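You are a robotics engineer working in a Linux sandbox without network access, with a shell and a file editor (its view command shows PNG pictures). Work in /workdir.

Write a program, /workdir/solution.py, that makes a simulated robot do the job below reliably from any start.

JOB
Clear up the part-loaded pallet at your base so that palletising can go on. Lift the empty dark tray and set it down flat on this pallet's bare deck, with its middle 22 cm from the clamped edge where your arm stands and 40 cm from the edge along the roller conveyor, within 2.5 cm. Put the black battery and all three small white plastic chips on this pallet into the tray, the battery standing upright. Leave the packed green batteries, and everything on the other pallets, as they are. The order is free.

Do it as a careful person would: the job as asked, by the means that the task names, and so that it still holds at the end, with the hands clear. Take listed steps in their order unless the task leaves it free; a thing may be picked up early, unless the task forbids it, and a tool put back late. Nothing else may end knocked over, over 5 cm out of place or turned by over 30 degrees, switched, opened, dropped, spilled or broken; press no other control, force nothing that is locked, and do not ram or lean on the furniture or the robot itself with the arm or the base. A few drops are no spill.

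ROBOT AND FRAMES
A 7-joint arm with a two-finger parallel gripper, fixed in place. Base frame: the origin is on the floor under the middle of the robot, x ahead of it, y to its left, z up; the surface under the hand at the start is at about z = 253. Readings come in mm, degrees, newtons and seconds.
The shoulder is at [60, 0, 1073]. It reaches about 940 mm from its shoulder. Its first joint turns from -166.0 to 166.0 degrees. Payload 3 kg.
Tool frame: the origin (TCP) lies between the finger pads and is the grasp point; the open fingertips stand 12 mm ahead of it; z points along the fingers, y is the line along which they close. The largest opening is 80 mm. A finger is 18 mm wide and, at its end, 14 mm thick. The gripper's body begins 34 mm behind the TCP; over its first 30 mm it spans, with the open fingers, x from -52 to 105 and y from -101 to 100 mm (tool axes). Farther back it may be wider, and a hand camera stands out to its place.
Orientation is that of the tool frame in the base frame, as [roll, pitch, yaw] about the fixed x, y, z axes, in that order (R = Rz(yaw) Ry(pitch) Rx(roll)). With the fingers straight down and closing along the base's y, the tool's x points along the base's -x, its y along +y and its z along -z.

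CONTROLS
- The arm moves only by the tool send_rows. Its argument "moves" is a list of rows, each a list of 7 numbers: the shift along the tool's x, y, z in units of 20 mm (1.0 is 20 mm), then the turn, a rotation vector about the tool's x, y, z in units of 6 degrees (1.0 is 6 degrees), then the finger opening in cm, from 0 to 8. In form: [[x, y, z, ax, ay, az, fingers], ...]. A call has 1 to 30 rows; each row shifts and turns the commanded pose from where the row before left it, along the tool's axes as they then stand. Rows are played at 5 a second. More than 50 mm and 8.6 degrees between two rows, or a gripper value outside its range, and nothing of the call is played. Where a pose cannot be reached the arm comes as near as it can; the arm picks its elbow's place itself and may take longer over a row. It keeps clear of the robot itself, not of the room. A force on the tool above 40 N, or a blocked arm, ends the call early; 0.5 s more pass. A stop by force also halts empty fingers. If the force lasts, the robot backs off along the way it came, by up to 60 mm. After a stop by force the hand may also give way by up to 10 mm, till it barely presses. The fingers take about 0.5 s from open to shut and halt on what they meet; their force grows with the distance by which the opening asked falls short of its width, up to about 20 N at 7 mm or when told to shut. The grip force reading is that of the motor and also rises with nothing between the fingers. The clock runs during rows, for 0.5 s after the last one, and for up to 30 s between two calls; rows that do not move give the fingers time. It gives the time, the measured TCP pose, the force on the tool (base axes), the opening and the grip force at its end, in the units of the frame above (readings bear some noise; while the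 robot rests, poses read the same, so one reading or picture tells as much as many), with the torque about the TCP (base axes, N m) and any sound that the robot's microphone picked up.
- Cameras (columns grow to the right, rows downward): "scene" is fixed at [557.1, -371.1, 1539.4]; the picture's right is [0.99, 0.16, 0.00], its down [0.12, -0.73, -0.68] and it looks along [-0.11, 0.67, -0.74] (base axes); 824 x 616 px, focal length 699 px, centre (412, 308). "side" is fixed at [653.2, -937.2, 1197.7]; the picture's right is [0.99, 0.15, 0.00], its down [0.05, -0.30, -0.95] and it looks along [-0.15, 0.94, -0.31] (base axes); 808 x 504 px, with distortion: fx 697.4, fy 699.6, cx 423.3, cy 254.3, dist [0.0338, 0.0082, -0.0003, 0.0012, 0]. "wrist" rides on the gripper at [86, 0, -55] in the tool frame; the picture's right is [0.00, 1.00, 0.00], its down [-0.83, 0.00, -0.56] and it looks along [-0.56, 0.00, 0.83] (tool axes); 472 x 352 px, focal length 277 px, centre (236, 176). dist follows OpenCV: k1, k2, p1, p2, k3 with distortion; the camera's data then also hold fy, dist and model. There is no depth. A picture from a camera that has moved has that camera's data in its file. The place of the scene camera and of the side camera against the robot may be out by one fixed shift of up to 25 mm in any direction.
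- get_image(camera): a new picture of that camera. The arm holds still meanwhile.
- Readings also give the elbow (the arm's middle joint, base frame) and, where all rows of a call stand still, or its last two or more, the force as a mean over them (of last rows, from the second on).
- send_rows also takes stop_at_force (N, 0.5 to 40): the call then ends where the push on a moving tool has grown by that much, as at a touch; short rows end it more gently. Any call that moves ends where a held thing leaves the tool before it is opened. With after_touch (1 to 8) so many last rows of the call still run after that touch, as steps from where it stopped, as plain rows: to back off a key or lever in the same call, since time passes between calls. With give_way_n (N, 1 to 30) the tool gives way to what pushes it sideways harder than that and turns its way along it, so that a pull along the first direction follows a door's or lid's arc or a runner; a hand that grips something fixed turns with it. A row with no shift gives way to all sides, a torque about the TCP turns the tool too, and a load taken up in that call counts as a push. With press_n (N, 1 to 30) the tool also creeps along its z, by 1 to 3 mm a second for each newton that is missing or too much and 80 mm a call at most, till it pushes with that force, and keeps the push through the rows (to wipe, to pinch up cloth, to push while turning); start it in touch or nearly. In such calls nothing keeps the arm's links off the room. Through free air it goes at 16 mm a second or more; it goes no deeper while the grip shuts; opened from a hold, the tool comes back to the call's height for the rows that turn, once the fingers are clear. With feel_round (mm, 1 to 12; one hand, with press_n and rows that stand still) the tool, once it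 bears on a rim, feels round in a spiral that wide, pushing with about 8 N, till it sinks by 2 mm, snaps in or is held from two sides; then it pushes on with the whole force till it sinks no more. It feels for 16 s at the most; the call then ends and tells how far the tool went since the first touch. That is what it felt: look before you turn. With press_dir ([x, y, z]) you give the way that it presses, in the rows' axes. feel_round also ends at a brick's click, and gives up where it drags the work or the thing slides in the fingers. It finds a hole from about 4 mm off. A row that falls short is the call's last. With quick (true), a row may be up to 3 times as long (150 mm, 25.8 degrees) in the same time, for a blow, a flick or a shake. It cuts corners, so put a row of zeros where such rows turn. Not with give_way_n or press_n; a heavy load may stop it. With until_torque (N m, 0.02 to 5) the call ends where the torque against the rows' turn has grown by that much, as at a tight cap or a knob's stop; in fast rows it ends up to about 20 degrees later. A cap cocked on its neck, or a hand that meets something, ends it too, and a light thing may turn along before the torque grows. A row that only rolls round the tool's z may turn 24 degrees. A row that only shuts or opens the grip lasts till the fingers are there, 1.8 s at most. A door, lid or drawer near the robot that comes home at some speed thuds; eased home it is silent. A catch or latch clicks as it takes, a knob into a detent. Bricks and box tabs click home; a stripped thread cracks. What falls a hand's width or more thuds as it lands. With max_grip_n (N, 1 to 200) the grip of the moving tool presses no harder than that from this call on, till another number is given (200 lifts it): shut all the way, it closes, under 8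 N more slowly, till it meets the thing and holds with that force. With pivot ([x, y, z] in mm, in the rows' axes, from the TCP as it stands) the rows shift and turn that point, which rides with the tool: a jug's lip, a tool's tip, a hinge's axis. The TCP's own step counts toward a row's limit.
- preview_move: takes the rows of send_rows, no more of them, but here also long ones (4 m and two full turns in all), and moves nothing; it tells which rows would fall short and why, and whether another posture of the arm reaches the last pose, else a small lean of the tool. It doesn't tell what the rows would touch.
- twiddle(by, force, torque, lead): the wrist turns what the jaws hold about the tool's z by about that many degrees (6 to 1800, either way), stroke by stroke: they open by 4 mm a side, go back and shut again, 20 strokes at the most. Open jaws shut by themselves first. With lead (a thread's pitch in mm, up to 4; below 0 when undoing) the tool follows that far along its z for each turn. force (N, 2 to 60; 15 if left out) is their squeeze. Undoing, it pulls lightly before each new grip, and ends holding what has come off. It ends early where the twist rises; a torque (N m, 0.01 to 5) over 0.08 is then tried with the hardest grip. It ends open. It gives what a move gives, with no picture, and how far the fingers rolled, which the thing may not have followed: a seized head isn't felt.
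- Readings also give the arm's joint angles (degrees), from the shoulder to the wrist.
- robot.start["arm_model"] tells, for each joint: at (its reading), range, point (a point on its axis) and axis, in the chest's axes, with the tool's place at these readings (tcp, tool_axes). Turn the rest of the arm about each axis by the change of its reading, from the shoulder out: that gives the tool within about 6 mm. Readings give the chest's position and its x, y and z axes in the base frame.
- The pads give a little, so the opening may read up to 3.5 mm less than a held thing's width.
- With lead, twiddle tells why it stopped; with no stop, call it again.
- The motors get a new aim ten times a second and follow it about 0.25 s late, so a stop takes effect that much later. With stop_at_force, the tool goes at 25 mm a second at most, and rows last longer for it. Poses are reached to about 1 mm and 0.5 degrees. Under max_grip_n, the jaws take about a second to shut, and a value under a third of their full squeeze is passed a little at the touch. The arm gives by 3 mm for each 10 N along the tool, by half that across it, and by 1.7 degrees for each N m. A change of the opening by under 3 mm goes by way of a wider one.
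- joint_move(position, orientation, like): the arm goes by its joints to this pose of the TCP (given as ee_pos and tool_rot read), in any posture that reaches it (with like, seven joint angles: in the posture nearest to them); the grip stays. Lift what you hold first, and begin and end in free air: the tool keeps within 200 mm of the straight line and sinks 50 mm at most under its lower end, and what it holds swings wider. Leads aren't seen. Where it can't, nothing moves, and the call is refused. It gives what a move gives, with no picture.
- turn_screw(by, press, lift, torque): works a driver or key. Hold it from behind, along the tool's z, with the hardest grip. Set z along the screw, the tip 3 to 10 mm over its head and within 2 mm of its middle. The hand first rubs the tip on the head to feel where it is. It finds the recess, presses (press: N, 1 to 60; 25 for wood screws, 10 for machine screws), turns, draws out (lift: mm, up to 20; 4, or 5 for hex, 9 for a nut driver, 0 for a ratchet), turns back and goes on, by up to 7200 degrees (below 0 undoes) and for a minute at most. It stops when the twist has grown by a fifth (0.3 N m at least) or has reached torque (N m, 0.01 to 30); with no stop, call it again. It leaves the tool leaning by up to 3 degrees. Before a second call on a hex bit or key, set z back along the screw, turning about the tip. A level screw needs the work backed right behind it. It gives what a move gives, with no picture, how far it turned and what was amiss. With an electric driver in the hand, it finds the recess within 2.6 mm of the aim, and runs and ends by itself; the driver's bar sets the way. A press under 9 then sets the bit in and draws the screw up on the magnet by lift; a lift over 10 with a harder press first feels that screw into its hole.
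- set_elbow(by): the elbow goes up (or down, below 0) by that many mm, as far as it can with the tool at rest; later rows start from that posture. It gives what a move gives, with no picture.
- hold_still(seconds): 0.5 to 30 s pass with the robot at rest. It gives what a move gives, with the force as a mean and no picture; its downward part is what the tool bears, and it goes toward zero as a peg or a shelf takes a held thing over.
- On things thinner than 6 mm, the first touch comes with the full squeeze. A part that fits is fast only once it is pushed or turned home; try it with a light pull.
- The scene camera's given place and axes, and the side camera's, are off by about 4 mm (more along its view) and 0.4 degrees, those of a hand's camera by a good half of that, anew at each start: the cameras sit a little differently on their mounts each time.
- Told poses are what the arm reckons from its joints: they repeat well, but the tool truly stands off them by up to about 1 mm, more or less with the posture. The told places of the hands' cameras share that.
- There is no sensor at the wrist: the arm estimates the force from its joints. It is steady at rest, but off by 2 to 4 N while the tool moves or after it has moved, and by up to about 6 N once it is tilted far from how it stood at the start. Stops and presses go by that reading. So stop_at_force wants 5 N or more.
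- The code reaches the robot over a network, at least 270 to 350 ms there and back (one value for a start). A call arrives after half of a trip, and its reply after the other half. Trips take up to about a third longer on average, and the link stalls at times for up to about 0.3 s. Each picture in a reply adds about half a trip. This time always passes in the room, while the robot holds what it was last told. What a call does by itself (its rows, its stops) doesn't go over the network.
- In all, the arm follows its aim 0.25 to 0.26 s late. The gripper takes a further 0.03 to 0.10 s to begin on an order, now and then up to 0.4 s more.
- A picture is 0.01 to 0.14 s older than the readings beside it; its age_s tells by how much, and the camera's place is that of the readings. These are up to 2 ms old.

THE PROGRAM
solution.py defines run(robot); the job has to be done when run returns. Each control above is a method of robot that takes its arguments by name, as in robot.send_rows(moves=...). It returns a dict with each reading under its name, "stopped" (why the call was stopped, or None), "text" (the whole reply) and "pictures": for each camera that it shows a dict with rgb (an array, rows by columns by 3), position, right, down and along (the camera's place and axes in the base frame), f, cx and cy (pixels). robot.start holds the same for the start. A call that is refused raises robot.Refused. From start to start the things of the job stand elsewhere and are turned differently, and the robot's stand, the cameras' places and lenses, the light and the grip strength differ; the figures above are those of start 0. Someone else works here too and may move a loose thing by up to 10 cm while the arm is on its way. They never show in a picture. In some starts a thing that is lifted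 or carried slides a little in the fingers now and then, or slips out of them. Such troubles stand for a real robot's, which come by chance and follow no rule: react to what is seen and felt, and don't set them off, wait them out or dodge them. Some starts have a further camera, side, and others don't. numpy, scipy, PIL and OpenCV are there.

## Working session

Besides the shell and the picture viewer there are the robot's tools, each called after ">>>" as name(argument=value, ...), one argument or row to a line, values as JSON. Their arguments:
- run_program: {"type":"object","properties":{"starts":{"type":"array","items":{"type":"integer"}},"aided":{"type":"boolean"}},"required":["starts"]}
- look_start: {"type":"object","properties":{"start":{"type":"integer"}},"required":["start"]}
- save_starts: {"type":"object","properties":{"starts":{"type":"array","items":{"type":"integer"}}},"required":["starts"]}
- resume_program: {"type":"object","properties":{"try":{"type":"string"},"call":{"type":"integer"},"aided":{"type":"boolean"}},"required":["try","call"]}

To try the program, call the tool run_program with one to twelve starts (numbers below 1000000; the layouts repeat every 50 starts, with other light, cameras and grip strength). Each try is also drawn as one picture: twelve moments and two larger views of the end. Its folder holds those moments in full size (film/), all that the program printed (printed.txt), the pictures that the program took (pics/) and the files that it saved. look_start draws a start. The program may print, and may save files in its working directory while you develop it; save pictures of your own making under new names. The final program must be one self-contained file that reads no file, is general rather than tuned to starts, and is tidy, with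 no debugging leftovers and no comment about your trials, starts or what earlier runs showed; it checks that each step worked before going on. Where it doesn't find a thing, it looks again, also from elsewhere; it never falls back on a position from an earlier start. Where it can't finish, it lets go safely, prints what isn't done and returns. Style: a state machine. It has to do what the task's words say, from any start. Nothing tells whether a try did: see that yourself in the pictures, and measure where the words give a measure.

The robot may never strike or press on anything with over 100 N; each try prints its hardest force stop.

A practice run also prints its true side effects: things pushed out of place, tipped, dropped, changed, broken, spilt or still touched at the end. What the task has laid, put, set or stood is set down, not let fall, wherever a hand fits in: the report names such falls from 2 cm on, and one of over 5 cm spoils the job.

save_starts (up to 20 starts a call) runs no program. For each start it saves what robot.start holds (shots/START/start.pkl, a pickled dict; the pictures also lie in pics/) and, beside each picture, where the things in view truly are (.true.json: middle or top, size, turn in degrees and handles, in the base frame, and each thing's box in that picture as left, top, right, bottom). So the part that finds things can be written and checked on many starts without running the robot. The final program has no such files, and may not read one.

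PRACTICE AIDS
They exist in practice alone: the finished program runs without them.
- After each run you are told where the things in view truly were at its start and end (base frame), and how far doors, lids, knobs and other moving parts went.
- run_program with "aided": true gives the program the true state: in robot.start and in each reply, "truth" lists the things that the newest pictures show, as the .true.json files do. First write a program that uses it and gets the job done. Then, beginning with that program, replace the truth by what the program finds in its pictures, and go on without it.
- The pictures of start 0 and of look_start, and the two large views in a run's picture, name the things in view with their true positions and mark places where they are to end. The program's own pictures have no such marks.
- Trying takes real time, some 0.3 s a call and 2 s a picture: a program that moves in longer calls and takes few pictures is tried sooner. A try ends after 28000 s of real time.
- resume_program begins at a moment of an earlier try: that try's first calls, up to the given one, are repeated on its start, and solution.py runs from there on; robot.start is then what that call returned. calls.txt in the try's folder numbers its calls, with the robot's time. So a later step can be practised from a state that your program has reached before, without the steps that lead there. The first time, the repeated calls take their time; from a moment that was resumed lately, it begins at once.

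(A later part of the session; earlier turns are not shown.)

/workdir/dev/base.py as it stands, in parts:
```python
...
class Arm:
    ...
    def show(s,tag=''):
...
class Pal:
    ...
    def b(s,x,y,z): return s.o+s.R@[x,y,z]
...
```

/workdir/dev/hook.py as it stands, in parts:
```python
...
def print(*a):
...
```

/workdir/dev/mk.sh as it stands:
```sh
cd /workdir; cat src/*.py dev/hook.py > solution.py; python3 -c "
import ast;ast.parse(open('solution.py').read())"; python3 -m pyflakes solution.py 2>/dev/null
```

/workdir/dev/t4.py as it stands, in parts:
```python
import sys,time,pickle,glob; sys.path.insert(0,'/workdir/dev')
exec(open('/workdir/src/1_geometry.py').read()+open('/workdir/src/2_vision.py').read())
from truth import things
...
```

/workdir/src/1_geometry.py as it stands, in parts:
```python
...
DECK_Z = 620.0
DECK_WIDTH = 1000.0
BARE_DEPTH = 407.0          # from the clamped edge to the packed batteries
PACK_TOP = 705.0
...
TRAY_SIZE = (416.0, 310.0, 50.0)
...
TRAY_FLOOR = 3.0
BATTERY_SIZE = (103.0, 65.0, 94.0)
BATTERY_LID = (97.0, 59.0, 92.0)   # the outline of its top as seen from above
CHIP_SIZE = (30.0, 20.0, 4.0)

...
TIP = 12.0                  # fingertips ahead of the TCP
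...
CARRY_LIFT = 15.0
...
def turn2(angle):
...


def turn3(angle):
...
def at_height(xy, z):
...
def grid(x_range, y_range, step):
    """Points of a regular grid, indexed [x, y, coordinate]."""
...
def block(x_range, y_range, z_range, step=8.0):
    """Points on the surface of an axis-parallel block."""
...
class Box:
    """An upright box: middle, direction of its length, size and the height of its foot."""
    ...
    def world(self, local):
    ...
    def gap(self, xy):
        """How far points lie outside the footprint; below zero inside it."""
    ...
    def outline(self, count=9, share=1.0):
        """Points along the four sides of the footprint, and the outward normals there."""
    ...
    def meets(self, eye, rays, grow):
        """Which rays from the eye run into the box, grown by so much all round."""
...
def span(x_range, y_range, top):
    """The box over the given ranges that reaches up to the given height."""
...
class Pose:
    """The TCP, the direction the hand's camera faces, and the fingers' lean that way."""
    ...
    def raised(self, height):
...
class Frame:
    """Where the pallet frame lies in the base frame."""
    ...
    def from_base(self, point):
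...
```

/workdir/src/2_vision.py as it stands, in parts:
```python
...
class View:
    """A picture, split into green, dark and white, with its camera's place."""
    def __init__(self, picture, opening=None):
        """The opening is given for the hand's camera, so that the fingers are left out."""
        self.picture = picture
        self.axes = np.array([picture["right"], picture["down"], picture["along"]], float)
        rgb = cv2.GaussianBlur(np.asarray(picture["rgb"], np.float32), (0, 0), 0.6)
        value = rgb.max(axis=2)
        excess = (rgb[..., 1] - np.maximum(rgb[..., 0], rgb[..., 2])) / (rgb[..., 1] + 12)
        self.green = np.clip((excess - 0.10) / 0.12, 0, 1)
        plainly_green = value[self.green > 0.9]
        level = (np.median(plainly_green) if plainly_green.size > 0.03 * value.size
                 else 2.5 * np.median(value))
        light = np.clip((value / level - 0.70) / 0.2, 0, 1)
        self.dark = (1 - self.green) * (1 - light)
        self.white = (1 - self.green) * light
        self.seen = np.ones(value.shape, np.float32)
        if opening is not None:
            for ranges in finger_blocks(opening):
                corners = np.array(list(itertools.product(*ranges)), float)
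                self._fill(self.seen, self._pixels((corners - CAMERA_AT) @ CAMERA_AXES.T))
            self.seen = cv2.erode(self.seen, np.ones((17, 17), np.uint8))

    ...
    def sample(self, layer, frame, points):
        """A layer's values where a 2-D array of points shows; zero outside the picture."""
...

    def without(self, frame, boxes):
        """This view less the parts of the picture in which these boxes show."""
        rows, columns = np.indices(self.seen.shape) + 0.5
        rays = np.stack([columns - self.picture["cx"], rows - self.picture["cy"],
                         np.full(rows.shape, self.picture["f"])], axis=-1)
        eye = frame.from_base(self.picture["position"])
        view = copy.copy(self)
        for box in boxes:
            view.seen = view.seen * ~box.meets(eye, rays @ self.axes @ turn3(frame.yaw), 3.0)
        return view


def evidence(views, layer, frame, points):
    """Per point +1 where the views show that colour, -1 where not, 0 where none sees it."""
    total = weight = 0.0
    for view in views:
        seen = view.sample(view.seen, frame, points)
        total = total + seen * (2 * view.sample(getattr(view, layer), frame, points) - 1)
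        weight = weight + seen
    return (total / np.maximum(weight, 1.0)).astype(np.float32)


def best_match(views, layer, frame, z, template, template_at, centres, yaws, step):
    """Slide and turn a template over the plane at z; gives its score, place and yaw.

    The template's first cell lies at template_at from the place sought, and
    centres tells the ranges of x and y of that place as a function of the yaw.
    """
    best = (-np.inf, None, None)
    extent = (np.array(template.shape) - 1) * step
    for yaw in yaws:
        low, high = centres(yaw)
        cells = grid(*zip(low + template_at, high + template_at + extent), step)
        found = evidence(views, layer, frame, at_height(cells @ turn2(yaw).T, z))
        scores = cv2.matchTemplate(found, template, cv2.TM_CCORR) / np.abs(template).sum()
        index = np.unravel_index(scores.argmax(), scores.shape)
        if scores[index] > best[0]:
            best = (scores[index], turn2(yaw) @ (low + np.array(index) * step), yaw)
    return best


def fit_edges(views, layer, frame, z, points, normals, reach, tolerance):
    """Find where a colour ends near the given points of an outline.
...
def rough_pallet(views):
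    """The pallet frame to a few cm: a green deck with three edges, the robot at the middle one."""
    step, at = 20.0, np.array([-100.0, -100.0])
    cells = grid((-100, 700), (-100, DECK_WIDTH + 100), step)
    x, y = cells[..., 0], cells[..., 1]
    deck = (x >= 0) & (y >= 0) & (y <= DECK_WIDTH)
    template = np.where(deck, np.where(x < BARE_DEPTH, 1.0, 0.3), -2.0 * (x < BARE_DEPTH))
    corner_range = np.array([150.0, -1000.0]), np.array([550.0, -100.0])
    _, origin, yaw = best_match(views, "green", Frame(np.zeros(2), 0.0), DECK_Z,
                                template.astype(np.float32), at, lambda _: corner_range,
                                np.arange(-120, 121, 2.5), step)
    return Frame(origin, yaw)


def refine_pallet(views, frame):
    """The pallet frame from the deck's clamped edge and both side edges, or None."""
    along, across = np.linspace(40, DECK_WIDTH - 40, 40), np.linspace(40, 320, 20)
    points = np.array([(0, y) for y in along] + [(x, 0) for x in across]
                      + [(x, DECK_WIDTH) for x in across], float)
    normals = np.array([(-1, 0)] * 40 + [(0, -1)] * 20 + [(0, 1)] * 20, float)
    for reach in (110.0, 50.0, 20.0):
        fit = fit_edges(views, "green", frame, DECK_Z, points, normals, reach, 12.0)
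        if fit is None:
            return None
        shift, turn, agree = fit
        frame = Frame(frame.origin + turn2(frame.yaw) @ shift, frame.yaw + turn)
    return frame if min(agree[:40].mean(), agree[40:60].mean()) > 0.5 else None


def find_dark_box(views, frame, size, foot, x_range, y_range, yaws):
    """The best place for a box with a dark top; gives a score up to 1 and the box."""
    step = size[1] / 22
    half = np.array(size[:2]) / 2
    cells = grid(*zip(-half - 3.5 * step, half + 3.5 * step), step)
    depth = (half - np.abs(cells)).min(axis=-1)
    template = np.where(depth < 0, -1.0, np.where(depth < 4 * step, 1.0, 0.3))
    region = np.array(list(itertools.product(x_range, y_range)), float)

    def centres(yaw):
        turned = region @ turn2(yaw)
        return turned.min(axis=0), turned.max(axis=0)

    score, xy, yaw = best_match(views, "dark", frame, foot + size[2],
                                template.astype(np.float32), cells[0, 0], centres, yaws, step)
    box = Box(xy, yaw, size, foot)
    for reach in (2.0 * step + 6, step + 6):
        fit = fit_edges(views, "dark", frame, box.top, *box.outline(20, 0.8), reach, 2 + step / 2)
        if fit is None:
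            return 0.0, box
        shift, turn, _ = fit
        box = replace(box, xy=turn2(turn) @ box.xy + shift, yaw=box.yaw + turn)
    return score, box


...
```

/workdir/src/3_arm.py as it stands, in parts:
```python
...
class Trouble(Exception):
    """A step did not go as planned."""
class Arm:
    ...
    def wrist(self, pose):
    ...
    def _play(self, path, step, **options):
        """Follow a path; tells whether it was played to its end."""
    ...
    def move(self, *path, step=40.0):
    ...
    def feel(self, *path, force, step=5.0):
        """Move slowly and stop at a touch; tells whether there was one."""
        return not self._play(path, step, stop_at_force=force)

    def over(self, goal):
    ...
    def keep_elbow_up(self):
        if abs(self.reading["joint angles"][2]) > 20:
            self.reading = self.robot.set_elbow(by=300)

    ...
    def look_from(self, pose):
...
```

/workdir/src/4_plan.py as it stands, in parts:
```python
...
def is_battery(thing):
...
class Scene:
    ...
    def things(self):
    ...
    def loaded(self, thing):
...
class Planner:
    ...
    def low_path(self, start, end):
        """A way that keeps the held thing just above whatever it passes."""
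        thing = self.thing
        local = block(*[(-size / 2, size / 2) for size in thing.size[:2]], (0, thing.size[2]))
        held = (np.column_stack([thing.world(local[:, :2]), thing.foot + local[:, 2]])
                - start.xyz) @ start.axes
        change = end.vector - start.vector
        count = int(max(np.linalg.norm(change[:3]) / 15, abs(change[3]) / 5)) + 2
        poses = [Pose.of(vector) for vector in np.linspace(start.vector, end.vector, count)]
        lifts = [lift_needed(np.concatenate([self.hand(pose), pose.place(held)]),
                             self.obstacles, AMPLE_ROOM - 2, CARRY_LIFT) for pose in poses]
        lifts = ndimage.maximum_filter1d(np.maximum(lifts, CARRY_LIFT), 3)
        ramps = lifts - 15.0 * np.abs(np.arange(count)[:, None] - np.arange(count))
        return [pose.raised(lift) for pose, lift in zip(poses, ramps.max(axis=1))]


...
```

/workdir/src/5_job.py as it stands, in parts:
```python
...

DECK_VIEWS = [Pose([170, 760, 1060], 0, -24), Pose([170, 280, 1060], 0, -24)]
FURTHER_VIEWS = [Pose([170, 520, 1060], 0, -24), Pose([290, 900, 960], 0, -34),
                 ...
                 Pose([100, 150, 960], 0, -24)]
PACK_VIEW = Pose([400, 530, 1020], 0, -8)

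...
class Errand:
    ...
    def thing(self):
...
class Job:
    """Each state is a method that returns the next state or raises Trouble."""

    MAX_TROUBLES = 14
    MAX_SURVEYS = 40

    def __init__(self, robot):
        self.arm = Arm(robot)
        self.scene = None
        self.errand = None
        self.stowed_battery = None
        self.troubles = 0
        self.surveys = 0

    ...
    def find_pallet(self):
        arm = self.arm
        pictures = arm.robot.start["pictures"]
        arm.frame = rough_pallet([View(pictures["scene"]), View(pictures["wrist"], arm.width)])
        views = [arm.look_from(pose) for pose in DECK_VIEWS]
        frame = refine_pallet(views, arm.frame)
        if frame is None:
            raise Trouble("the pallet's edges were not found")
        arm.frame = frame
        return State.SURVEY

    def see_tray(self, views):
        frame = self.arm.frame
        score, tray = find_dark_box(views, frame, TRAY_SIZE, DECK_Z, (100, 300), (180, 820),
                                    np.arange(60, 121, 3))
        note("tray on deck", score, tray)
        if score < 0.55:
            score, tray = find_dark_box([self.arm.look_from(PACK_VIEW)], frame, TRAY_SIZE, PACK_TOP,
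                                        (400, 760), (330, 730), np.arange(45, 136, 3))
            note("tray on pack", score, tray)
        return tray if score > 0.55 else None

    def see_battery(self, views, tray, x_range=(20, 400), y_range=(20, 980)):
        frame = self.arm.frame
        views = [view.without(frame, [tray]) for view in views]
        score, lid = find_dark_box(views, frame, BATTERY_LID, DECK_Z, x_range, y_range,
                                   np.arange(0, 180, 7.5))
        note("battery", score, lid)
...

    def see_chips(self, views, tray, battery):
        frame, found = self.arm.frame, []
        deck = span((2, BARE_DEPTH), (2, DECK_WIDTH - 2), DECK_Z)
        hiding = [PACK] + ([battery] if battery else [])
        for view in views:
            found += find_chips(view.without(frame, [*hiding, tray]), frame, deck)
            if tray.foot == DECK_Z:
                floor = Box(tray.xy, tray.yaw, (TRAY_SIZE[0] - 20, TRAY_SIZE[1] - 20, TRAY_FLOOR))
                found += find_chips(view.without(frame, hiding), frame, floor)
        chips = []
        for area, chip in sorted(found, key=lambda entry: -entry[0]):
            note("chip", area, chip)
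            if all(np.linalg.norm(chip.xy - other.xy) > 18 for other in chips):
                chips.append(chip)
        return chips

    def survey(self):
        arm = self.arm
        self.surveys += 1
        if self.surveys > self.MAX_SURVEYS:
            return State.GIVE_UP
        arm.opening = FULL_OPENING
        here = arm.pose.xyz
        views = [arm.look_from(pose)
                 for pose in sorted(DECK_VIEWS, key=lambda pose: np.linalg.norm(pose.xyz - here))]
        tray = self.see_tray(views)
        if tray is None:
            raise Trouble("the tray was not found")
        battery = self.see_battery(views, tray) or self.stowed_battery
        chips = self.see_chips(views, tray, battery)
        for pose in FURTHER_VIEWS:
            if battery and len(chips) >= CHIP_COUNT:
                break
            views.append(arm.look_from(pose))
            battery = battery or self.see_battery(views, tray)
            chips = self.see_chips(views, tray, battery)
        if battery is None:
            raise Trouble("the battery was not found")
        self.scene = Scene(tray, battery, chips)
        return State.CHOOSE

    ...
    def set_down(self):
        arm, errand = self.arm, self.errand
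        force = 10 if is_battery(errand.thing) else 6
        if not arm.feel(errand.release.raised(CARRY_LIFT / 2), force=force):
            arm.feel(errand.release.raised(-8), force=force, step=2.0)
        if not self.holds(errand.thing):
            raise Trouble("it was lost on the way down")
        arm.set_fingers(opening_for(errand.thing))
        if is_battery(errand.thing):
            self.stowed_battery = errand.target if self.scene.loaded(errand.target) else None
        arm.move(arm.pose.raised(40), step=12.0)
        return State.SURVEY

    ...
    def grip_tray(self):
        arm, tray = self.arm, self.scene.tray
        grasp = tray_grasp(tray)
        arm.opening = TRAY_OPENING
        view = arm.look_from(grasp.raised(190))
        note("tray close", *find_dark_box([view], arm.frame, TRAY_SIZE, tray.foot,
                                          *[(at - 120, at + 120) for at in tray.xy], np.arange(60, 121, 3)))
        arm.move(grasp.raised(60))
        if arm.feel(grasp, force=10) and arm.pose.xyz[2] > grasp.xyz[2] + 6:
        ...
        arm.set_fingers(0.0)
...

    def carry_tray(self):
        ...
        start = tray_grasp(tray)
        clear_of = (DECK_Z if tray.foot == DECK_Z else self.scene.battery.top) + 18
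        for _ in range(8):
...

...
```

```bash
cd /workdir; python3 - <<'E'
def sub(p,a,b,n=1):
    p='/workdir/src/'+p; s=open(p).read(); assert a in s,(p,a); open(p,'w').write(s.replace(a,b) if n==0 else s.replace(a,b,n))
def cut(p,a,b,new):
    p='/workdir/src/'+p; s=open(p).read(); i=s.index(a); j=s.index(b,i) if b else len(s); open(p,'w').write(s[:i]+new+s[j:])
G,V,A,P,J='1_geometry.py','2_vision.py','3_arm.py','4_plan.py','5_job.py'
sub(G,'DECK_WIDTH = 1000.0\n','DECK_WIDTH = 992.0\nDECK_BEVEL = 3.0\n')
sub(G,'CHIP_SIZE =','TERMINAL_AT = (42.0, 24.0)         # from its middle, along and across\nCHIP_SIZE =')
sub(V,'[(0, y) for y in along]','[(DECK_BEVEL, y) for y in along]')
sub(V,'''        light = np.clip((value / level - 0.70) / 0.2, 0, 1)
''','''        self.brightness = value / level
        light = np.clip((self.brightness - 0.70) / 0.2, 0, 1)
''')
cut(V,'def find_dark_box',None,'''def centres_within(x_range, y_range):
    region = np.array(list(itertools.product(x_range, y_range)), float)
    return lambda yaw: ((region @ turn2(yaw)).min(axis=0), (region @ turn2(yaw)).max(axis=0))


def snap_to_edges(views, frame, box, reaches, tolerance):
    """The box laid on the edges of a dark top close by, or None."""
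    for reach in reaches:
        fit = fit_edges(views, "dark", frame, box.top, *box.outline(20, 0.8), reach, tolerance)
        if fit is None:
            return None
        shift, turn, _ = fit
        box = replace(box, xy=turn2(turn) @ box.xy + shift, yaw=box.yaw + turn)
    return box


def find_dark_box(views, frame, size, foot, x_range, y_range, yaws):
    """The box with a dark top that stands within the ranges, or None."""
    step = size[1] / 22
    half = np.array(size[:2]) / 2
    cells = grid(*zip(-half - 3.5 * step, half + 3.5 * step), step)
    depth = (half - np.abs(cells)).min(axis=-1)
    template = np.where(depth < 0, -1.0, np.where(depth < 4 * step, 1.0, 0.3))
    score, xy, yaw = best_match(views, "dark", frame, foot + size[2], template, cells[0, 0],
                                centres_within(x_range, y_range), yaws, step)
    box = snap_to_edges(views, frame, Box(xy, yaw, size, foot),
                        (2 * step + 6, step + 6), 2 + step / 2)
    note("dark box", size[0], foot, score, box)
    if box is None or score < 0.5:
        return None
    footprint = at_height(box.world(grid(*zip(-0.8 * half, 0.8 * half), step)), foot)
    note("  green under", (evidence(views, "green", frame, footprint) > 0).mean())
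    return box if (evidence(views, "green", frame, footprint) > 0).mean() < 0.1 else None


def find_battery_in(tray, views, frame):
    """The battery standing in the tray, or None. Dark on dark, only its terminals show."""
    step, (along, across) = 2.0, TERMINAL_AT
    foot = tray.foot + TRAY_FLOOR
    z = foot + BATTERY_LID[2]
    cells = grid((-along - 16, along + 16), (-16, 16), step)
    off = np.hypot(np.abs(cells[..., 0]) - along, cells[..., 1])
    spots, rings = off < 4.1, (off > 10) & (off < 15)
    corners = tray.corners()
    region = centres_within(*zip(corners.min(axis=0)[:2], corners.max(axis=0)[:2]))
    views = [view.within(frame, replace(tray, size=(*tray.size[:2], BATTERY_SIZE[2])))
             for view in views]
    score, xy, yaw = best_match(views, "white", frame, z, spots / spots.sum() - rings / rings.sum(),
                                cells[0, 0], region, np.arange(0, 180, 3), step)
    note("terminals", score, xy, yaw)
    if score < 0.6 or tray.gap(xy) > 0:
        return None
    # The plus terminal sits on a lighter pad, which tells on which side of them the lid is.
    pads = [at_height(xy + (grid((-9, 9), (-9, 9), 1.0) + [side * along, 0]) @ turn2(yaw).T, z)
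            for side in (-1, 1)]
    plus, minus = (evidence(views, "brightness", frame, pad).mean() for pad in pads)
    note("  pads", plus, minus)
    yaw += 0 if plus > minus else 180
    return Box(xy + turn2(yaw) @ [0.0, across], yaw, BATTERY_SIZE, foot)


def find_chips(view, frame, floor):
    """White flakes that lie on top of the given box; gives each with its area in square mm."""
    corners = floor.corners()
    cells = grid(*zip(corners.min(axis=0)[:2], corners.max(axis=0)[:2]), 1.0)
    points = at_height(cells, floor.top + CHIP_SIZE[2])
    eye = frame.from_base(view.picture["position"])
    steep = np.linalg.norm(cells - eye[:2], axis=-1) < 1.4 * (eye[2] - floor.top)
    seen = (view.sample(view.seen, frame, points) > 0.9) & steep & (floor.gap(cells) < 0)
    white = (view.sample(view.white, frame, points) > 0.6) & seen
    disc = cv2.getStructuringElement(cv2.MORPH_ELLIPSE, (11, 11))
    solid = cv2.morphologyEx(white.astype(np.uint8), cv2.MORPH_OPEN, disc, borderValue=0)
    labels, count = ndimage.label(solid)
    yaws = np.arange(0, 180, 3.0)
    chips = []
    for label in range(1, count + 1):
        xy = cells[labels == label]
        widths = [np.ptp(xy @ turn2(yaw)[:, 1]) for yaw in yaws]
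        if len(xy) > 130 and max(widths) < 65:
            chip = Box(xy.mean(axis=0), yaws[np.argmin(widths)], CHIP_SIZE, floor.top)
            chips.append((len(xy), chip))
    return chips
''')
sub(V,'''        scores = cv2.matchTemplate(found, template, cv2.TM_CCORR) / np.abs(template).sum()
''','''        scores = cv2.matchTemplate(found, weights, cv2.TM_CCORR)
''')
sub(V,'''    extent = (np.array(template.shape) - 1) * step
''','''    weights = (template / np.abs(template).sum()).astype(np.float32)
    extent = (np.array(template.shape) - 1) * step
''')
sub(V,'template.astype(np.float32), at, lambda _: corner_range,','template, at, lambda _: corner_range,')
cut(V,'    def without','def evidence','''    def _shows(self, frame, box):
        """The pixels that look at a box."""
        rows, columns = np.indices(self.seen.shape) + 0.5
        rays = np.stack([columns - self.picture["cx"], rows - self.picture["cy"],
                         np.full(rows.shape, self.picture["f"])], axis=-1)
        eye = frame.from_base(self.picture["position"])
        return box.meets(eye, rays @ self.axes @ turn3(frame.yaw), 3.0)

    def within(self, frame, box):
        """This view, cut down to the part that shows the box."""
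        view = copy.copy(self)
        view.seen = self.seen * self._shows(frame, box)
        return view

    def without(self, frame, boxes):
        """This view, less the parts that show these boxes."""
        view = copy.copy(self)
        for box in boxes:
            view.seen = view.seen * ~self._shows(frame, box)
        return view


''')
sub(A,'''        if abs(self.reading["joint angles"][2]) > 20:
''','''        out = (self.wrist(self.pose) - self.shoulder)[:2]
        elbow = (self.frame.from_base(self.reading["elbow"]) - self.shoulder)[:2]
        if abs(turn2(90) @ out @ elbow) > 90 * np.linalg.norm(out):
''')
sub(P,'''        local = block(*[(-size / 2, size / 2) for size in thing.size[:2]], (0, thing.size[2]))
''','''        slide = max(0.0, thing.top - start.xyz[2] + TIP - 8) if is_battery(thing) else 0.0
        local = block(*[(-size / 2, size / 2) for size in thing.size[:2]], (-slide, thing.size[2]))
''')
sub(P,'np.maximum(lifts, CARRY_LIFT)','np.maximum(lifts, CARRY_LIFT + slide)')
sub(P,'''        """A way that keeps the held thing just above whatever it passes."""''','''        """A way that keeps the held thing just above whatever it passes.

        It leaves room for the battery to slide down to the fingertips.
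        """''')
cut(J,'DECK_VIEWS =','PACK_VIEW','''DECK_VIEWS = [Pose([170, y, 1060], 0, -24) for y in (760, 520, 280)]
FURTHER_VIEWS = [Pose([290, 900, 960], 0, -34), Pose([40, 900, 960], 0, -10),
                 Pose([260, 400, 960], 0, -34), Pose([100, 150, 960], 0, -24)]
''')
cut(J,'    def see_tray','    def see_chips','''    def see_tray(self, views):
        frame = self.arm.frame
        return (find_dark_box(views, frame, TRAY_SIZE, DECK_Z, (100, 300), (180, 820),
                              np.arange(60, 121, 3))
                or find_dark_box([self.arm.look_from(PACK_VIEW)], frame, TRAY_SIZE, PACK_TOP,
                                 (400, 760), (330, 730), np.arange(45, 136, 3)))

    def see_battery(self, views, tray, x_range=(30, 380), y_range=(30, DECK_WIDTH - 30)):
        frame = self.arm.frame
        lid = find_dark_box([view.without(frame, [tray]) for view in views], frame,
                            BATTERY_LID, DECK_Z, x_range, y_range, np.arange(0, 180, 7.5))
        if lid:
            return replace(lid, size=BATTERY_SIZE)
        return find_battery_in(tray, views, frame) if len(views) > 1 else None

''')
sub(J,'span((2, BARE_DEPTH), (2, DECK_WIDTH - 2), DECK_Z)','span((DECK_BEVEL, BARE_DEPTH), (0, DECK_WIDTH), DECK_Z)')
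sub(J,'self.see_battery(views, tray) or self.stowed_battery','self.see_battery(views, tray)')
sub(J,'        self.stowed_battery = None\n','')
sub(J,'''        if is_battery(errand.thing):
            self.stowed_battery = errand.target if self.scene.loaded(errand.target) else None
''','')
sub(J,'''        views = [arm.look_from(pose)
                 for pose in sorted(DECK_VIEWS, key=lambda pose: np.linalg.norm(pose.xyz - here))]
''','''        views = [arm.look_from(pose) for pose in DECK_VIEWS[::1 if here[1] > DECK_WIDTH / 2 else -1]]
''')
sub(J,'views = [arm.look_from(pose) for pose in DECK_VIEWS]\n        frame','views = [arm.look_from(pose) for pose in DECK_VIEWS[::2]]\n        frame')
cut(J,'        note("tray close"','        arm.move(grasp.raised(60))','''        seen = snap_to_edges([view], arm.frame, tray, (25, 15), 6)
        note("tray close", seen)
        if seen is None or np.linalg.norm(seen.xy - tray.xy) > 12:
            raise Trouble("it no longer lies where it was seen")
''')
sub(J,'self.scene.battery.top) + 18','self.scene.battery.top) + 36')
sub(A,'''        return not self._play(path, step, stop_at_force=force)
''','''        touched = not self._play(path, step, stop_at_force=force)
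        if touched and self.opening == 0 and self.width < 1.0:
            raise Trouble("the held thing slipped out")
        return touched
''')
sub(J,'MAX_TROUBLES = 14','MAX_TROUBLES = 5')
E
sh dev/mk.sh; cat > dev/t5.py <<'E'
import sys,time,json; sys.path.insert(0,'/workdir/dev')
exec(open('/workdir/src/1_geometry.py').read()+open('/workdir/src/2_vision.py').read())
from truth import things
from base import Pal
def note(*a): print(*a)
def load(f):
    d=json.load(open(f[:-3]+'json')); d['rgb']=cv2.imread(f)[...,::-1]; return d
P=Pal(things(0)); f=Frame(P.o[:2],P.yaw)
vs=[View(load(f'/workdir/runs/008_start0/pics/{n}_wrist.png'),80) for n in (131,134)]
t=time.time(); f=refine_pallet(vs,f); print(f.from_base(P.b(220,400,0)))
T=find_dark_box(vs,f,TRAY_SIZE,DECK_Z,(100,300),(180,820),np.arange(60,121,3)); print(T,time.time()-t)
print(find_battery_in(T,vs,f),time.time()-t, f.from_base([625,124,671]))
E
python3 dev/t5.py
```

```text
[216.66104221 403.00832101   0.        ]
dark box 416.0 620.0 0.8386596 Box(xy=array([224.46500178, 397.91543943]), yaw=np.float64(90.15240594496231), size=(416.0, 310.0, 50.0), foot=620.0)
  green under 0.0
Box(xy=array([224.46500178, 397.91543943]), yaw=np.float64(90.15240594496231), size=(416.0, 310.0, 50.0), foot=620.0) 0.05812644958496094
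terminals 0.99878347 [203.62837168 275.53747049] 96
  pads 0.19865286 0.71899533
Box(xy=array([227.49689717, 278.04615361]), yaw=np.int64(276), size=(103.0, 65.0, 94.0), foot=623.0) 1.0751726627349854 [226.38959105 278.40113048 671.        ]
```

>>> run_program(
  starts=[0,1,2,3,4,5],
  aided=true,
)

```text
start 0: the program ran to its end; ended at 114 s after 64 calls; force stops 0; side effects: none; picture: runs/009_start0/film.png
truly, at the start (base frame, mm): dark tray middle [679.0, 537.0, 730.0], turned -45.0 degrees; near left pallet top [441.0, 252.0, 620.0], turned -45.0 degrees; plastic chip middle [274.0, 209.0, 622.0], turned 5.0 degrees; plastic chip middle [614.0, 54.0, 622.0], turned -145.0 degrees; plastic chip middle [104.0, 605.0, 622.0], turned 151.0 degrees; battery middle [277.0, 304.0, 667.0], turned -38.0 degrees; light green battery middle [566.0, 484.0, 662.0], turned -45.0 degrees; light green battery middle [647.0, 403.0, 662.0], turned -45.0 degrees
truly, at the end (base frame, mm): dark tray middle [679.0, 537.0, 730.0], turned -45.0 degrees; near left pallet top [441.0, 252.0, 620.0], turned -45.0 degrees; plastic chip middle [274.0, 209.0, 622.0], turned 5.0 degrees; plastic chip middle [614.0, 54.0, 622.0], turned -145.0 degrees; plastic chip middle [104.0, 605.0, 622.0], turned 151.0 degrees; battery middle [277.0, 304.0, 667.0], turned -38.0 degrees; pallet clamp middle [47.0, 344.0, 581.0], slid to -0.2 (shut 0.0, open 45.0); light green battery middle [485.0, 565.0, 662.0], turned -45.0 degrees; light green battery middle [566.0, 484.0, 662.0], turned -45.0 degrees; light green battery middle [404.0, 646.0, 662.0], turned -45.0 degrees; light green battery middle [647.0, 403.0, 662.0], turned -45.0 degrees; light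 green battery middle [323.0, 727.0, 662.0], turned -45.0 degrees; light green battery middle [455.0, 695.0, 662.0], turned -45.0 degrees
truly, parts that move: pallet clamp slides from 0 (shut) to 45 (open) mm: -0.2 at the start, -0.2 to -0.2 on the way, -0.2 at the end
APPROACH: it no longer lies where it was seen
APPROACH: it no longer lies where it was seen
APPROACH: it no longer lies where it was seen
APPROACH: it no longer lies where it was seen
APPROACH: it no longer lies where it was seen
Not done.
troubles 5 t 114.2

start 1: the program ran to its end; ended at 213 s after 98 calls; force stops 0; side effects: none; picture: runs/009_start1/film.png
truly, at the start (base frame, mm): dark tray middle [679.0, 537.0, 730.0], turned -45.0 degrees; near left pallet top [441.0, 252.0, 620.0], turned -45.0 degrees; plastic chip middle [266.0, 635.0, 622.0], turned -23.0 degrees; plastic chip middle [598.0, 72.0, 622.0], turned 16.0 degrees; plastic chip middle [130.0, 416.0, 622.0], turned 2.0 degrees; battery middle [202.0, 481.0, 667.0], turned 19.0 degrees
truly, at the end (base frame, mm): dark tray middle [529.0, 208.0, 645.0], turned -45.0 degrees; near left pallet top [441.0, 252.0, 620.0], turned -45.0 degrees; plastic chip middle [266.0, 635.0, 622.0], turned -23.0 degrees; plastic chip middle [720.0, -35.0, 622.0], turned 5.0 degrees; plastic chip middle [130.0, 416.0, 622.0], turned 2.0 degrees; battery middle [202.0, 481.0, 667.0], turned 19.0 degrees; light green battery middle [404.0, 646.0, 662.0], turned -45.0 degrees; pallet clamp middle [47.0, 344.0, 581.0], slid to -0.2 (shut 0.0, open 45.0); light green battery middle [323.0, 727.0, 662.0], turned -45.0 degrees; light green battery middle [485.0, 565.0, 662.0], turned -45.0 degrees; light green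 battery middle [455.0, 695.0, 662.0], turned -45.0 degrees; light green battery middle [374.0, 776.0, 662.0], turned -45.0 degrees; light green battery middle [536.0, 614.0, 662.0], turned -45.0 degrees; light green battery middle [566.0, 484.0, 662.0], turned -45.0 degrees; light green battery middle [505.0, 746.0, 662.0], turned -45.0 degrees; light green battery middle [424.0, 827.0, 662.0], turned -45.0 degrees
truly, parts that move: pallet clamp slides from 0 (shut) to 45 (open) mm: -0.2 at the start, -0.2 to -0.2 on the way, -0.2 at the end
APPROACH: it no longer lies where it was seen
APPROACH: it no longer lies where it was seen
APPROACH: it no longer lies where it was seen
APPROACH: it no longer lies where it was seen
APPROACH: it no longer lies where it was seen
Not done.
troubles 5 t 212.6

start 2: the program ran to its end; ended at 258 s after 89 calls; force stops 0; side effects: none; picture: runs/009_start2/film.png
truly, at the start (base frame, mm): dark tray middle [714.0, 573.0, 730.0], turned -45.0 degrees; near left pallet top [477.0, 287.0, 620.0], turned -45.0 degrees; plastic chip middle [372.0, 372.0, 622.0], turned -94.0 degrees; plastic chip middle [501.0, 190.0, 622.0], turned 161.0 degrees; plastic chip middle [178.0, 574.0, 622.0], turned -33.0 degrees; battery middle [109.0, 518.0, 667.0], turned 171.0 degrees
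truly, at the end (base frame, mm): dark tray middle [714.0, 573.0, 730.0], turned -45.0 degrees; near left pallet top [477.0, 287.0, 620.0], turned -45.0 degrees; plastic chip middle [372.0, 372.0, 622.0], turned -94.0 degrees; plastic chip middle [501.0, 190.0, 622.0], turned 161.0 degrees; plastic chip middle [178.0, 574.0, 622.0], turned -33.0 degrees; battery middle [109.0, 518.0, 667.0], turned 171.0 degrees; pallet clamp middle [535.0, -73.0, 581.0], slid to -0.2 (shut 0.0, open 45.0)
truly, parts that move: pallet clamp slides from 0 (shut) to 45 (open) mm: -0.2 at the start, -0.2 to -0.2 on the way, -0.2 at the end
SURVEY: the battery was not found
SURVEY: the battery was not found
SURVEY: the battery was not found
SURVEY: the battery was not found
SURVEY: the battery was not found
Not done.
troubles 5 t 257.7

start 3: the program ran to its end; ended at 305 s after 113 calls; force stops 0; side effects: none; picture: runs/009_start3/film.png
truly, at the start (base frame, mm): dark tray middle [749.0, 467.0, 730.0], turned -45.0 degrees; near left pallet top [512.0, 181.0, 620.0], turned -45.0 degrees; plastic chip middle [529.0, 173.0, 622.0], turned -5.0 degrees; plastic chip middle [587.0, 113.0, 622.0], turned 39.0 degrees; plastic chip middle [375.0, 472.0, 622.0], turned 64.0 degrees; battery middle [237.0, 453.0, 667.0], turned 115.0 degrees
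truly, at the end (base frame, mm): dark tray middle [749.0, 467.0, 730.0], turned -45.0 degrees; near left pallet top [512.0, 181.0, 620.0], turned -45.0 degrees; plastic chip middle [374.0, 332.0, 622.0], turned -6.0 degrees; plastic chip middle [587.0, 113.0, 622.0], turned 39.0 degrees; plastic chip middle [375.0, 472.0, 622.0], turned 64.0 degrees; battery middle [237.0, 453.0, 667.0], turned 115.0 degrees; pallet clamp middle [571.0, -179.0, 581.0], slid to -0.2 (shut 0.0, open 45.0)
truly, parts that move: pallet clamp slides from 0 (shut) to 45 (open) mm: -0.2 at the start, -0.2 to -0.2 on the way, -0.2 at the end
SURVEY: the battery was not found
SURVEY: the battery was not found
SURVEY: the battery was not found
SURVEY: the battery was not found
SURVEY: the battery was not found
Not done.
troubles 5 t 304.4

start 4: the program ran to its end; ended at 254 s after 89 calls; force stops 0; side effects: none; picture: runs/009_start4/film.png
truly, at the start (base frame, mm): dark tray middle [750.0, 467.0, 730.0], turned -45.0 degrees; near left pallet top [512.0, 181.0, 620.0], turned -45.0 degrees; plastic chip middle [495.0, 255.0, 622.0], turned 105.0 degrees; plastic chip middle [554.0, 186.0, 622.0], turned 45.0 degrees; plastic chip middle [276.0, 530.0, 622.0], turned 126.0 degrees; battery middle [203.0, 452.0, 667.0], turned -159.0 degrees; light green battery middle [637.0, 413.0, 662.0], turned -45.0 degrees; light green battery middle [556.0, 494.0, 662.0], turned -45.0 degrees
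truly, at the end (base frame, mm): dark tray middle [750.0, 467.0, 730.0], turned -45.0 degrees; near left pallet top [512.0, 181.0, 620.0], turned -45.0 degrees; plastic chip middle [495.0, 255.0, 622.0], turned 105.0 degrees; plastic chip middle [554.0, 186.0, 622.0], turned 45.0 degrees; plastic chip middle [276.0, 530.0, 622.0], turned 126.0 degrees; battery middle [203.0, 452.0, 667.0], turned -159.0 degrees; pallet clamp middle [571.0, -179.0, 581.0], slid to -0.2 (shut 0.0, open 45.0)
truly, parts that move: pallet clamp slides from 0 (shut) to 45 (open) mm: -0.2 at the start, -0.2 to -0.2 on the way, -0.2 at the end
SURVEY: the battery was not found
SURVEY: the battery was not found
SURVEY: the battery was not found
SURVEY: the battery was not found
SURVEY: the battery was not found
Not done.
troubles 5 t 254.1

start 5: the program ran to its end; ended at 183 s after 77 calls; force stops 0; side effects: none; picture: runs/009_start5/film.png
truly, at the start (base frame, mm): dark tray middle [643.0, 573.0, 730.0], turned -45.0 degrees; near left pallet top [406.0, 287.0, 620.0], turned -45.0 degrees; plastic chip middle [106.0, 373.0, 622.0], turned -13.0 degrees; plastic chip middle [621.0, -4.0, 622.0], turned 34.0 degrees; plastic chip middle [44.0, 591.0, 622.0], turned 102.0 degrees; battery middle [93.0, 518.0, 667.0], turned 37.0 degrees
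truly, at the end (base frame, mm): dark tray middle [495.0, 245.0, 645.0], turned -45.0 degrees; near left pallet top [406.0, 287.0, 620.0], turned -45.0 degrees; plastic chip middle [106.0, 373.0, 622.0], turned -13.0 degrees; plastic chip middle [621.0, -4.0, 622.0], turned 34.0 degrees; plastic chip middle [44.0, 591.0, 622.0], turned 102.0 degrees; battery middle [93.0, 518.0, 667.0], turned 37.0 degrees; pallet clamp middle [12.0, 380.0, 581.0], slid to -0.2 (shut 0.0, open 45.0); light green battery middle [288.0, 762.0, 662.0], turned -45.0 degrees; light green battery middle [369.0, 681.0, 662.0], turned -45.0 degrees; light green battery middle [450.0, 600.0, 662.0], turned -45.0 degrees; light green battery middle [339.0, 812.0, 662.0], turned -45.0 degrees; light green battery middle [420.0, 731.0, 662.0], turned -45.0 degrees
truly, parts that move: pallet clamp slides from 0 (shut) to 45 (open) mm: -0.2 at the start, -0.2 to -0.2 on the way, -0.2 at the end
APPROACH: it no longer lies where it was seen
APPROACH: it no longer lies where it was seen
APPROACH: it no longer lies where it was seen
APPROACH: it no longer lies where it was seen
APPROACH: it no longer lies where it was seen
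Not done.
troubles 5 t 182.4
```

```bash
cd /workdir; for s in 0 2 5; do grep -A1 "dark box 97" runs/009_start$s/log.txt | grep -v "^--" | head -8 | cut -c1-120; echo; done; grep "TRUE batt" runs/009_start{0,2,5}/log.txt | cut -c1-130
```

```text
    dark box 97.00 620.00 0.76 Box([110.3 652.4] 96 z620)
      green under 0.01
    dark box 97.00 620.00 0.81 Box([108.9 649.2] 97 z620)
      green under 0.25
    dark box 97.00 620.00 0.76 Box([110.3 652.3] 96 z620)
      green under 0.02
    dark box 97.00 620.00 0.82 Box([108.9 649. ] 97 z620)
      green under 0.28

    dark box 97.00 620.00 0.76 Box([ 94.5 918.3] 124 z620)
      green under 0.26
    dark box 97.00 620.00 0.66 Box([ 95.7 918.6] 126 z620)
      green under 0.21
    dark box 97.00 620.00 0.67 Box([ 94.  919.1] 125 z620)
      green under 0.19
    dark box 97.00 620.00 0.67 Box([ 94.  919.1] 125 z620)
      green under 0.19

    dark box 97.00 620.00 0.73 Box([131.4 876.2] 172 z620)
      green under 0.00
    dark box 97.00 620.00 0.72 Box([131.6 876.2] 172 z620)
      green under 0.00
    dark box 97.00 620.00 0.76 Box([134.4 883.8] 173 z620)
      green under 0.24
    dark box 97.00 620.00 0.72 Box([131.5 876.3] 172 z620)
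      green under 0.00

runs/009_start0/log.txt:       TRUE battery [121.3 641.2 667. ] -86 tilt 0
runs/009_start2/log.txt:       TRUE battery [ 93.4 909.2 667. ] 126 tilt 0
runs/009_start5/log.txt:       TRUE battery [142.  880.5 667. ] -8 tilt 0
```

```bash
cd /workdir; cat > dev/ed.py <<'E'
def sub(p,a,b,n=1):
    p='/workdir/src/'+p; s=open(p).read(); assert a in s,(p,a); open(p,'w').write(s.replace(a,b) if n==0 else s.replace(a,b,n))
def cut(p,a,b,new):
    p='/workdir/src/'+p; s=open(p).read(); i=s.index(a); j=s.index(b,i) if b else len(s); open(p,'w').write(s[:i]+new+s[j:])
G,V,A,P,J='1_geometry.py','2_vision.py','3_arm.py','4_plan.py','5_job.py'
E
cat > dev/t6.py <<'E'
import sys,time,json,glob; sys.path.insert(0,'/workdir/dev')
exec(open('/workdir/src/1_geometry.py').read()+open('/workdir/src/2_vision.py').read())
from truth import things
from base import Pal
def note(*a): pass
def load(f):
    d=json.load(open(f[:-3]+'json')); d['rgb']=cv2.imread(f)[...,::-1]; return d
for s in range(6):
    ths=things(s); P=Pal(ths); f=Frame(P.o[:2],P.yaw); b=[t for t in ths if t['name']=='battery'][0]
    B=Box(f.from_base(b['centre'])[:2],b['yaw']-P.yaw,BATTERY_LID); out=[]
    for fn in sorted(glob.glob(f'/workdir/runs/009_start{s}/pics/*wrist.png'))[1:26]:
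        v=View(load(fn),80); half=np.array(B.size[:2])/2
        fp=at_height(B.world(grid(*zip(-0.8*half,0.8*half),2.7)),620)
        if v.sample(v.seen,f,fp).mean()>0.5:
            e=(evidence([v],'brightness',f,fp)+1)/2; out.append(f'{np.percentile(e,50):.2f}/{np.percentile(e,85):.2f}')
    print(s,' '.join(out))
P=Pal(things(0)); f=Frame(P.o[:2],P.yaw); v=View(load('/workdir/runs/008_start0/pics/134_wrist.png'),80)
for B in (Box(np.array([5,925.]),1,BATTERY_LID),Box(np.array([225,400.]),90,TRAY_SIZE)):
    half=np.array(B.size[:2])/2; fp=at_height(B.world(grid(*zip(-0.8*half,0.8*half),2.7)),620); e=(evidence([v],'brightness',f,fp)+1)/2; print(np.percentile(e,[10,50,85]))
E
python3 dev/t6.py
```

```text
0 0.31/0.43 0.16/0.34 0.16/0.33 0.34/0.39 0.30/0.35 0.26/0.35 0.30/0.36 0.34/0.39 0.15/0.33 0.26/0.34 0.30/0.35 0.34/0.40 0.16/0.34 0.26/0.34 0.29/0.35 0.35/0.40 0.15/0.33 0.26/0.35 0.29/0.35 0.34/0.40 0.16/0.34
1 0.34/0.45 0.24/0.44 0.34/0.43 0.24/0.44 0.34/0.44 0.23/0.44 0.35/0.45 0.34/0.41 0.35/0.45 0.24/0.45 0.35/0.43 0.35/0.44 0.25/0.45 0.34/0.42 0.35/0.45
2 0.32/0.37 0.25/0.30 0.32/0.38 0.37/0.65 0.32/0.39 0.24/0.30 0.31/0.37 0.37/0.62 0.32/0.38 0.26/0.30 0.32/0.37 0.37/0.62 0.32/0.38
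3 0.38/0.41 0.14/0.38 0.38/0.42 0.33/0.40 0.17/0.18 0.14/0.40 0.39/0.42 0.32/0.39 0.38/0.42 0.15/0.39 0.33/0.39 0.17/0.18
4 0.34/0.37 0.15/0.16 0.33/0.37 0.33/0.41 0.29/0.34 0.14/0.16 0.33/0.37 0.33/0.41 0.28/0.34 0.14/0.15 0.34/0.37 0.33/0.42 0.28/0.33
5 0.38/0.43 0.27/0.47 0.37/0.41 0.27/0.49 0.39/0.43 0.33/0.38 0.39/0.42 0.27/0.48 0.33/0.38 0.38/0.43 0.27/0.48 0.32/0.39 0.39/0.43 0.27/0.47 0.33/0.38 0.39/0.43 0.27/0.47
[0.36248044 0.90178809 1.07179905]
[0.31564895 0.38929944 0.5       ]
```

```bash
cd /workdir; python3 - <<'E'
import sys; sys.path.insert(0,'dev')
from ed import *
sub(V,'''        self.brightness = value / level
        light = np.clip((self.brightness - 0.70) / 0.2, 0, 1)
''','''        self.lit = np.clip((value / level - 0.40) / 0.4, 0, 1)
        light = np.clip((value / level - 0.70) / 0.2, 0, 1)
''')
sub(V,'"brightness"','"lit"')
sub(V,'''    note("  green under", (evidence(views, "green", frame, footprint) > 0).mean())
    return box if (evidence(views, "green", frame, footprint) > 0).mean() < 0.1 else None
''','''    note("  lit under", (evidence(views, "lit", frame, footprint) > 0).mean())
    return box if (evidence(views, "lit", frame, footprint) > 0).mean() < 0.25 else None
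''')
sub(J,'MAX_TROUBLES = 5','MAX_TROUBLES = 4')
E
sh dev/mk.sh; python3 dev/t5.py
```

```text
[216.66104221 403.00832101   0.        ]
dark box 416.0 620.0 0.8386596 Box(xy=array([224.46500178, 397.91543943]), yaw=np.float64(90.15240594496231), size=(416.0, 310.0, 50.0), foot=620.0)
  lit under 0.0023148148148148147
Box(xy=array([224.46500178, 397.91543943]), yaw=np.float64(90.15240594496231), size=(416.0, 310.0, 50.0), foot=620.0) 0.046573638916015625
terminals 0.99878347 [203.62837168 275.53747049] 96
  pads -0.23955044 0.40162548
Box(xy=array([227.49689717, 278.04615361]), yaw=np.int64(276), size=(103.0, 65.0, 94.0), foot=623.0) 1.0096893310546875 [226.38959105 278.40113048 671.        ]
```

>>> run_program(
  starts=[0,1,2,3],
  aided=true,
)

```text
start 0: the program ran to its end; ended at 470 s after 213 calls; force stops 1, the hardest at 40 N; side effects: none; picture: runs/010_start0/film.png
truly, at the start (base frame, mm): dark tray middle [679.0, 537.0, 730.0], turned -45.0 degrees; near left pallet top [441.0, 252.0, 620.0], turned -45.0 degrees; plastic chip middle [274.0, 209.0, 622.0], turned 5.0 degrees; plastic chip middle [614.0, 54.0, 622.0], turned -145.0 degrees; plastic chip middle [104.0, 605.0, 622.0], turned 151.0 degrees; battery middle [277.0, 304.0, 667.0], turned -38.0 degrees; light green battery middle [566.0, 484.0, 662.0], turned -45.0 degrees; light green battery middle [647.0, 403.0, 662.0], turned -45.0 degrees
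truly, at the end (base frame, mm): dark tray middle [531.0, 208.0, 645.0], turned -45.0 degrees; near left pallet top [441.0, 252.0, 620.0], turned -45.0 degrees; plastic chip middle [157.0, 206.0, 507.0], turned -41.0 degrees; plastic chip middle [490.0, 142.0, 626.0], turned 143.0 degrees; plastic chip middle [427.0, 294.0, 626.0], turned 148.0 degrees; battery middle [617.0, 123.0, 671.0], turned -39.0 degrees; pallet clamp middle [500.0, -108.0, 581.0], slid to -0.2 (shut 0.0, open 45.0)
truly, parts that move: pallet clamp slides from 0 (shut) to 45 (open) mm: -0.2 at the start, -0.2 to -0.2 on the way, -0.2 at the end
APPROACH: it no longer lies where it was seen
GRIP: the fingers missed it
CHOOSE: a chip was not found
CHOOSE: a chip was not found
Not done.
troubles 4 t 469.6

start 1: the program ran to its end; ended at 302 s after 133 calls; force stops 0; side effects: none; picture: runs/010_start1/film.png
truly, at the start (base frame, mm): dark tray middle [679.0, 537.0, 730.0], turned -45.0 degrees; near left pallet top [441.0, 252.0, 620.0], turned -45.0 degrees; plastic chip middle [266.0, 635.0, 622.0], turned -23.0 degrees; plastic chip middle [598.0, 72.0, 622.0], turned 16.0 degrees; plastic chip middle [130.0, 416.0, 622.0], turned 2.0 degrees; battery middle [202.0, 481.0, 667.0], turned 19.0 degrees
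truly, at the end (base frame, mm): dark tray middle [529.0, 207.0, 645.0], turned -45.0 degrees; near left pallet top [441.0, 252.0, 620.0], turned -45.0 degrees; plastic chip middle [529.0, 315.0, 626.0], turned -23.0 degrees; plastic chip middle [522.0, 215.0, 626.0], turned -8.0 degrees; plastic chip middle [422.0, 291.0, 626.0], turned -38.0 degrees; battery middle [610.0, 122.0, 671.0], turned 5.0 degrees
truly, parts that move: pallet clamp slides from 0 (shut) to 45 (open) mm: -0.2 at the start, -0.2 to -0.2 on the way, -0.2 at the end
The tray is in its place and holds the battery and all the chips.
troubles 0 t 301.6

start 2: the program ran to its end; ended at 405 s after 191 calls; force stops 1, the hardest at 40 N; side effects: none; picture: runs/010_start2/film.png
truly, at the start (base frame, mm): dark tray middle [714.0, 573.0, 730.0], turned -45.0 degrees; near left pallet top [477.0, 287.0, 620.0], turned -45.0 degrees; plastic chip middle [372.0, 372.0, 622.0], turned -94.0 degrees; plastic chip middle [501.0, 190.0, 622.0], turned 161.0 degrees; plastic chip middle [178.0, 574.0, 622.0], turned -33.0 degrees; battery middle [109.0, 518.0, 667.0], turned 171.0 degrees
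truly, at the end (base frame, mm): dark tray middle [565.0, 243.0, 645.0], turned -45.0 degrees; near left pallet top [477.0, 287.0, 620.0], turned -45.0 degrees; plastic chip middle [482.0, 304.0, 626.0], turned -53.0 degrees; plastic chip middle [489.0, 234.0, 626.0], turned -151.0 degrees; plastic chip middle [545.0, 328.0, 626.0], turned 15.0 degrees; battery middle [651.0, 159.0, 671.0], turned 168.0 degrees
truly, parts that move: pallet clamp slides from 0 (shut) to 45 (open) mm: -0.2 at the start, -0.2 to -0.2 on the way, -0.2 at the end
GRIP: the fingers missed it
GRIP: the fingers missed it
The tray is in its place and holds the battery and all the chips.
troubles 2 t 404.0

start 3: the program ran to its end; ended at 332 s after 155 calls; force stops 2, the hardest at 40 N; side effects: none; picture: runs/010_start3/film.png
truly, at the start (base frame, mm): dark tray middle [749.0, 467.0, 730.0], turned -45.0 degrees; near left pallet top [512.0, 181.0, 620.0], turned -45.0 degrees; plastic chip middle [529.0, 173.0, 622.0], turned -5.0 degrees; plastic chip middle [587.0, 113.0, 622.0], turned 39.0 degrees; plastic chip middle [375.0, 472.0, 622.0], turned 64.0 degrees; battery middle [237.0, 453.0, 667.0], turned 115.0 degrees
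truly, at the end (base frame, mm): dark tray middle [602.0, 135.0, 645.0], turned -45.0 degrees; near left pallet top [512.0, 181.0, 620.0], turned -45.0 degrees; plastic chip middle [496.0, 219.0, 626.0], turned -36.0 degrees; plastic chip middle [571.0, 61.0, 626.0], turned -35.0 degrees; plastic chip middle [602.0, 241.0, 626.0], turned 65.0 degrees; battery middle [688.0, 51.0, 671.0], turned 115.0 degrees
truly, parts that move: pallet clamp slides from 0 (shut) to 45 (open) mm: -0.2 at the start, -0.2 to -0.2 on the way, -0.2 at the end
The tray is in its place and holds the battery and all the chips.
troubles 0 t 330.9
```

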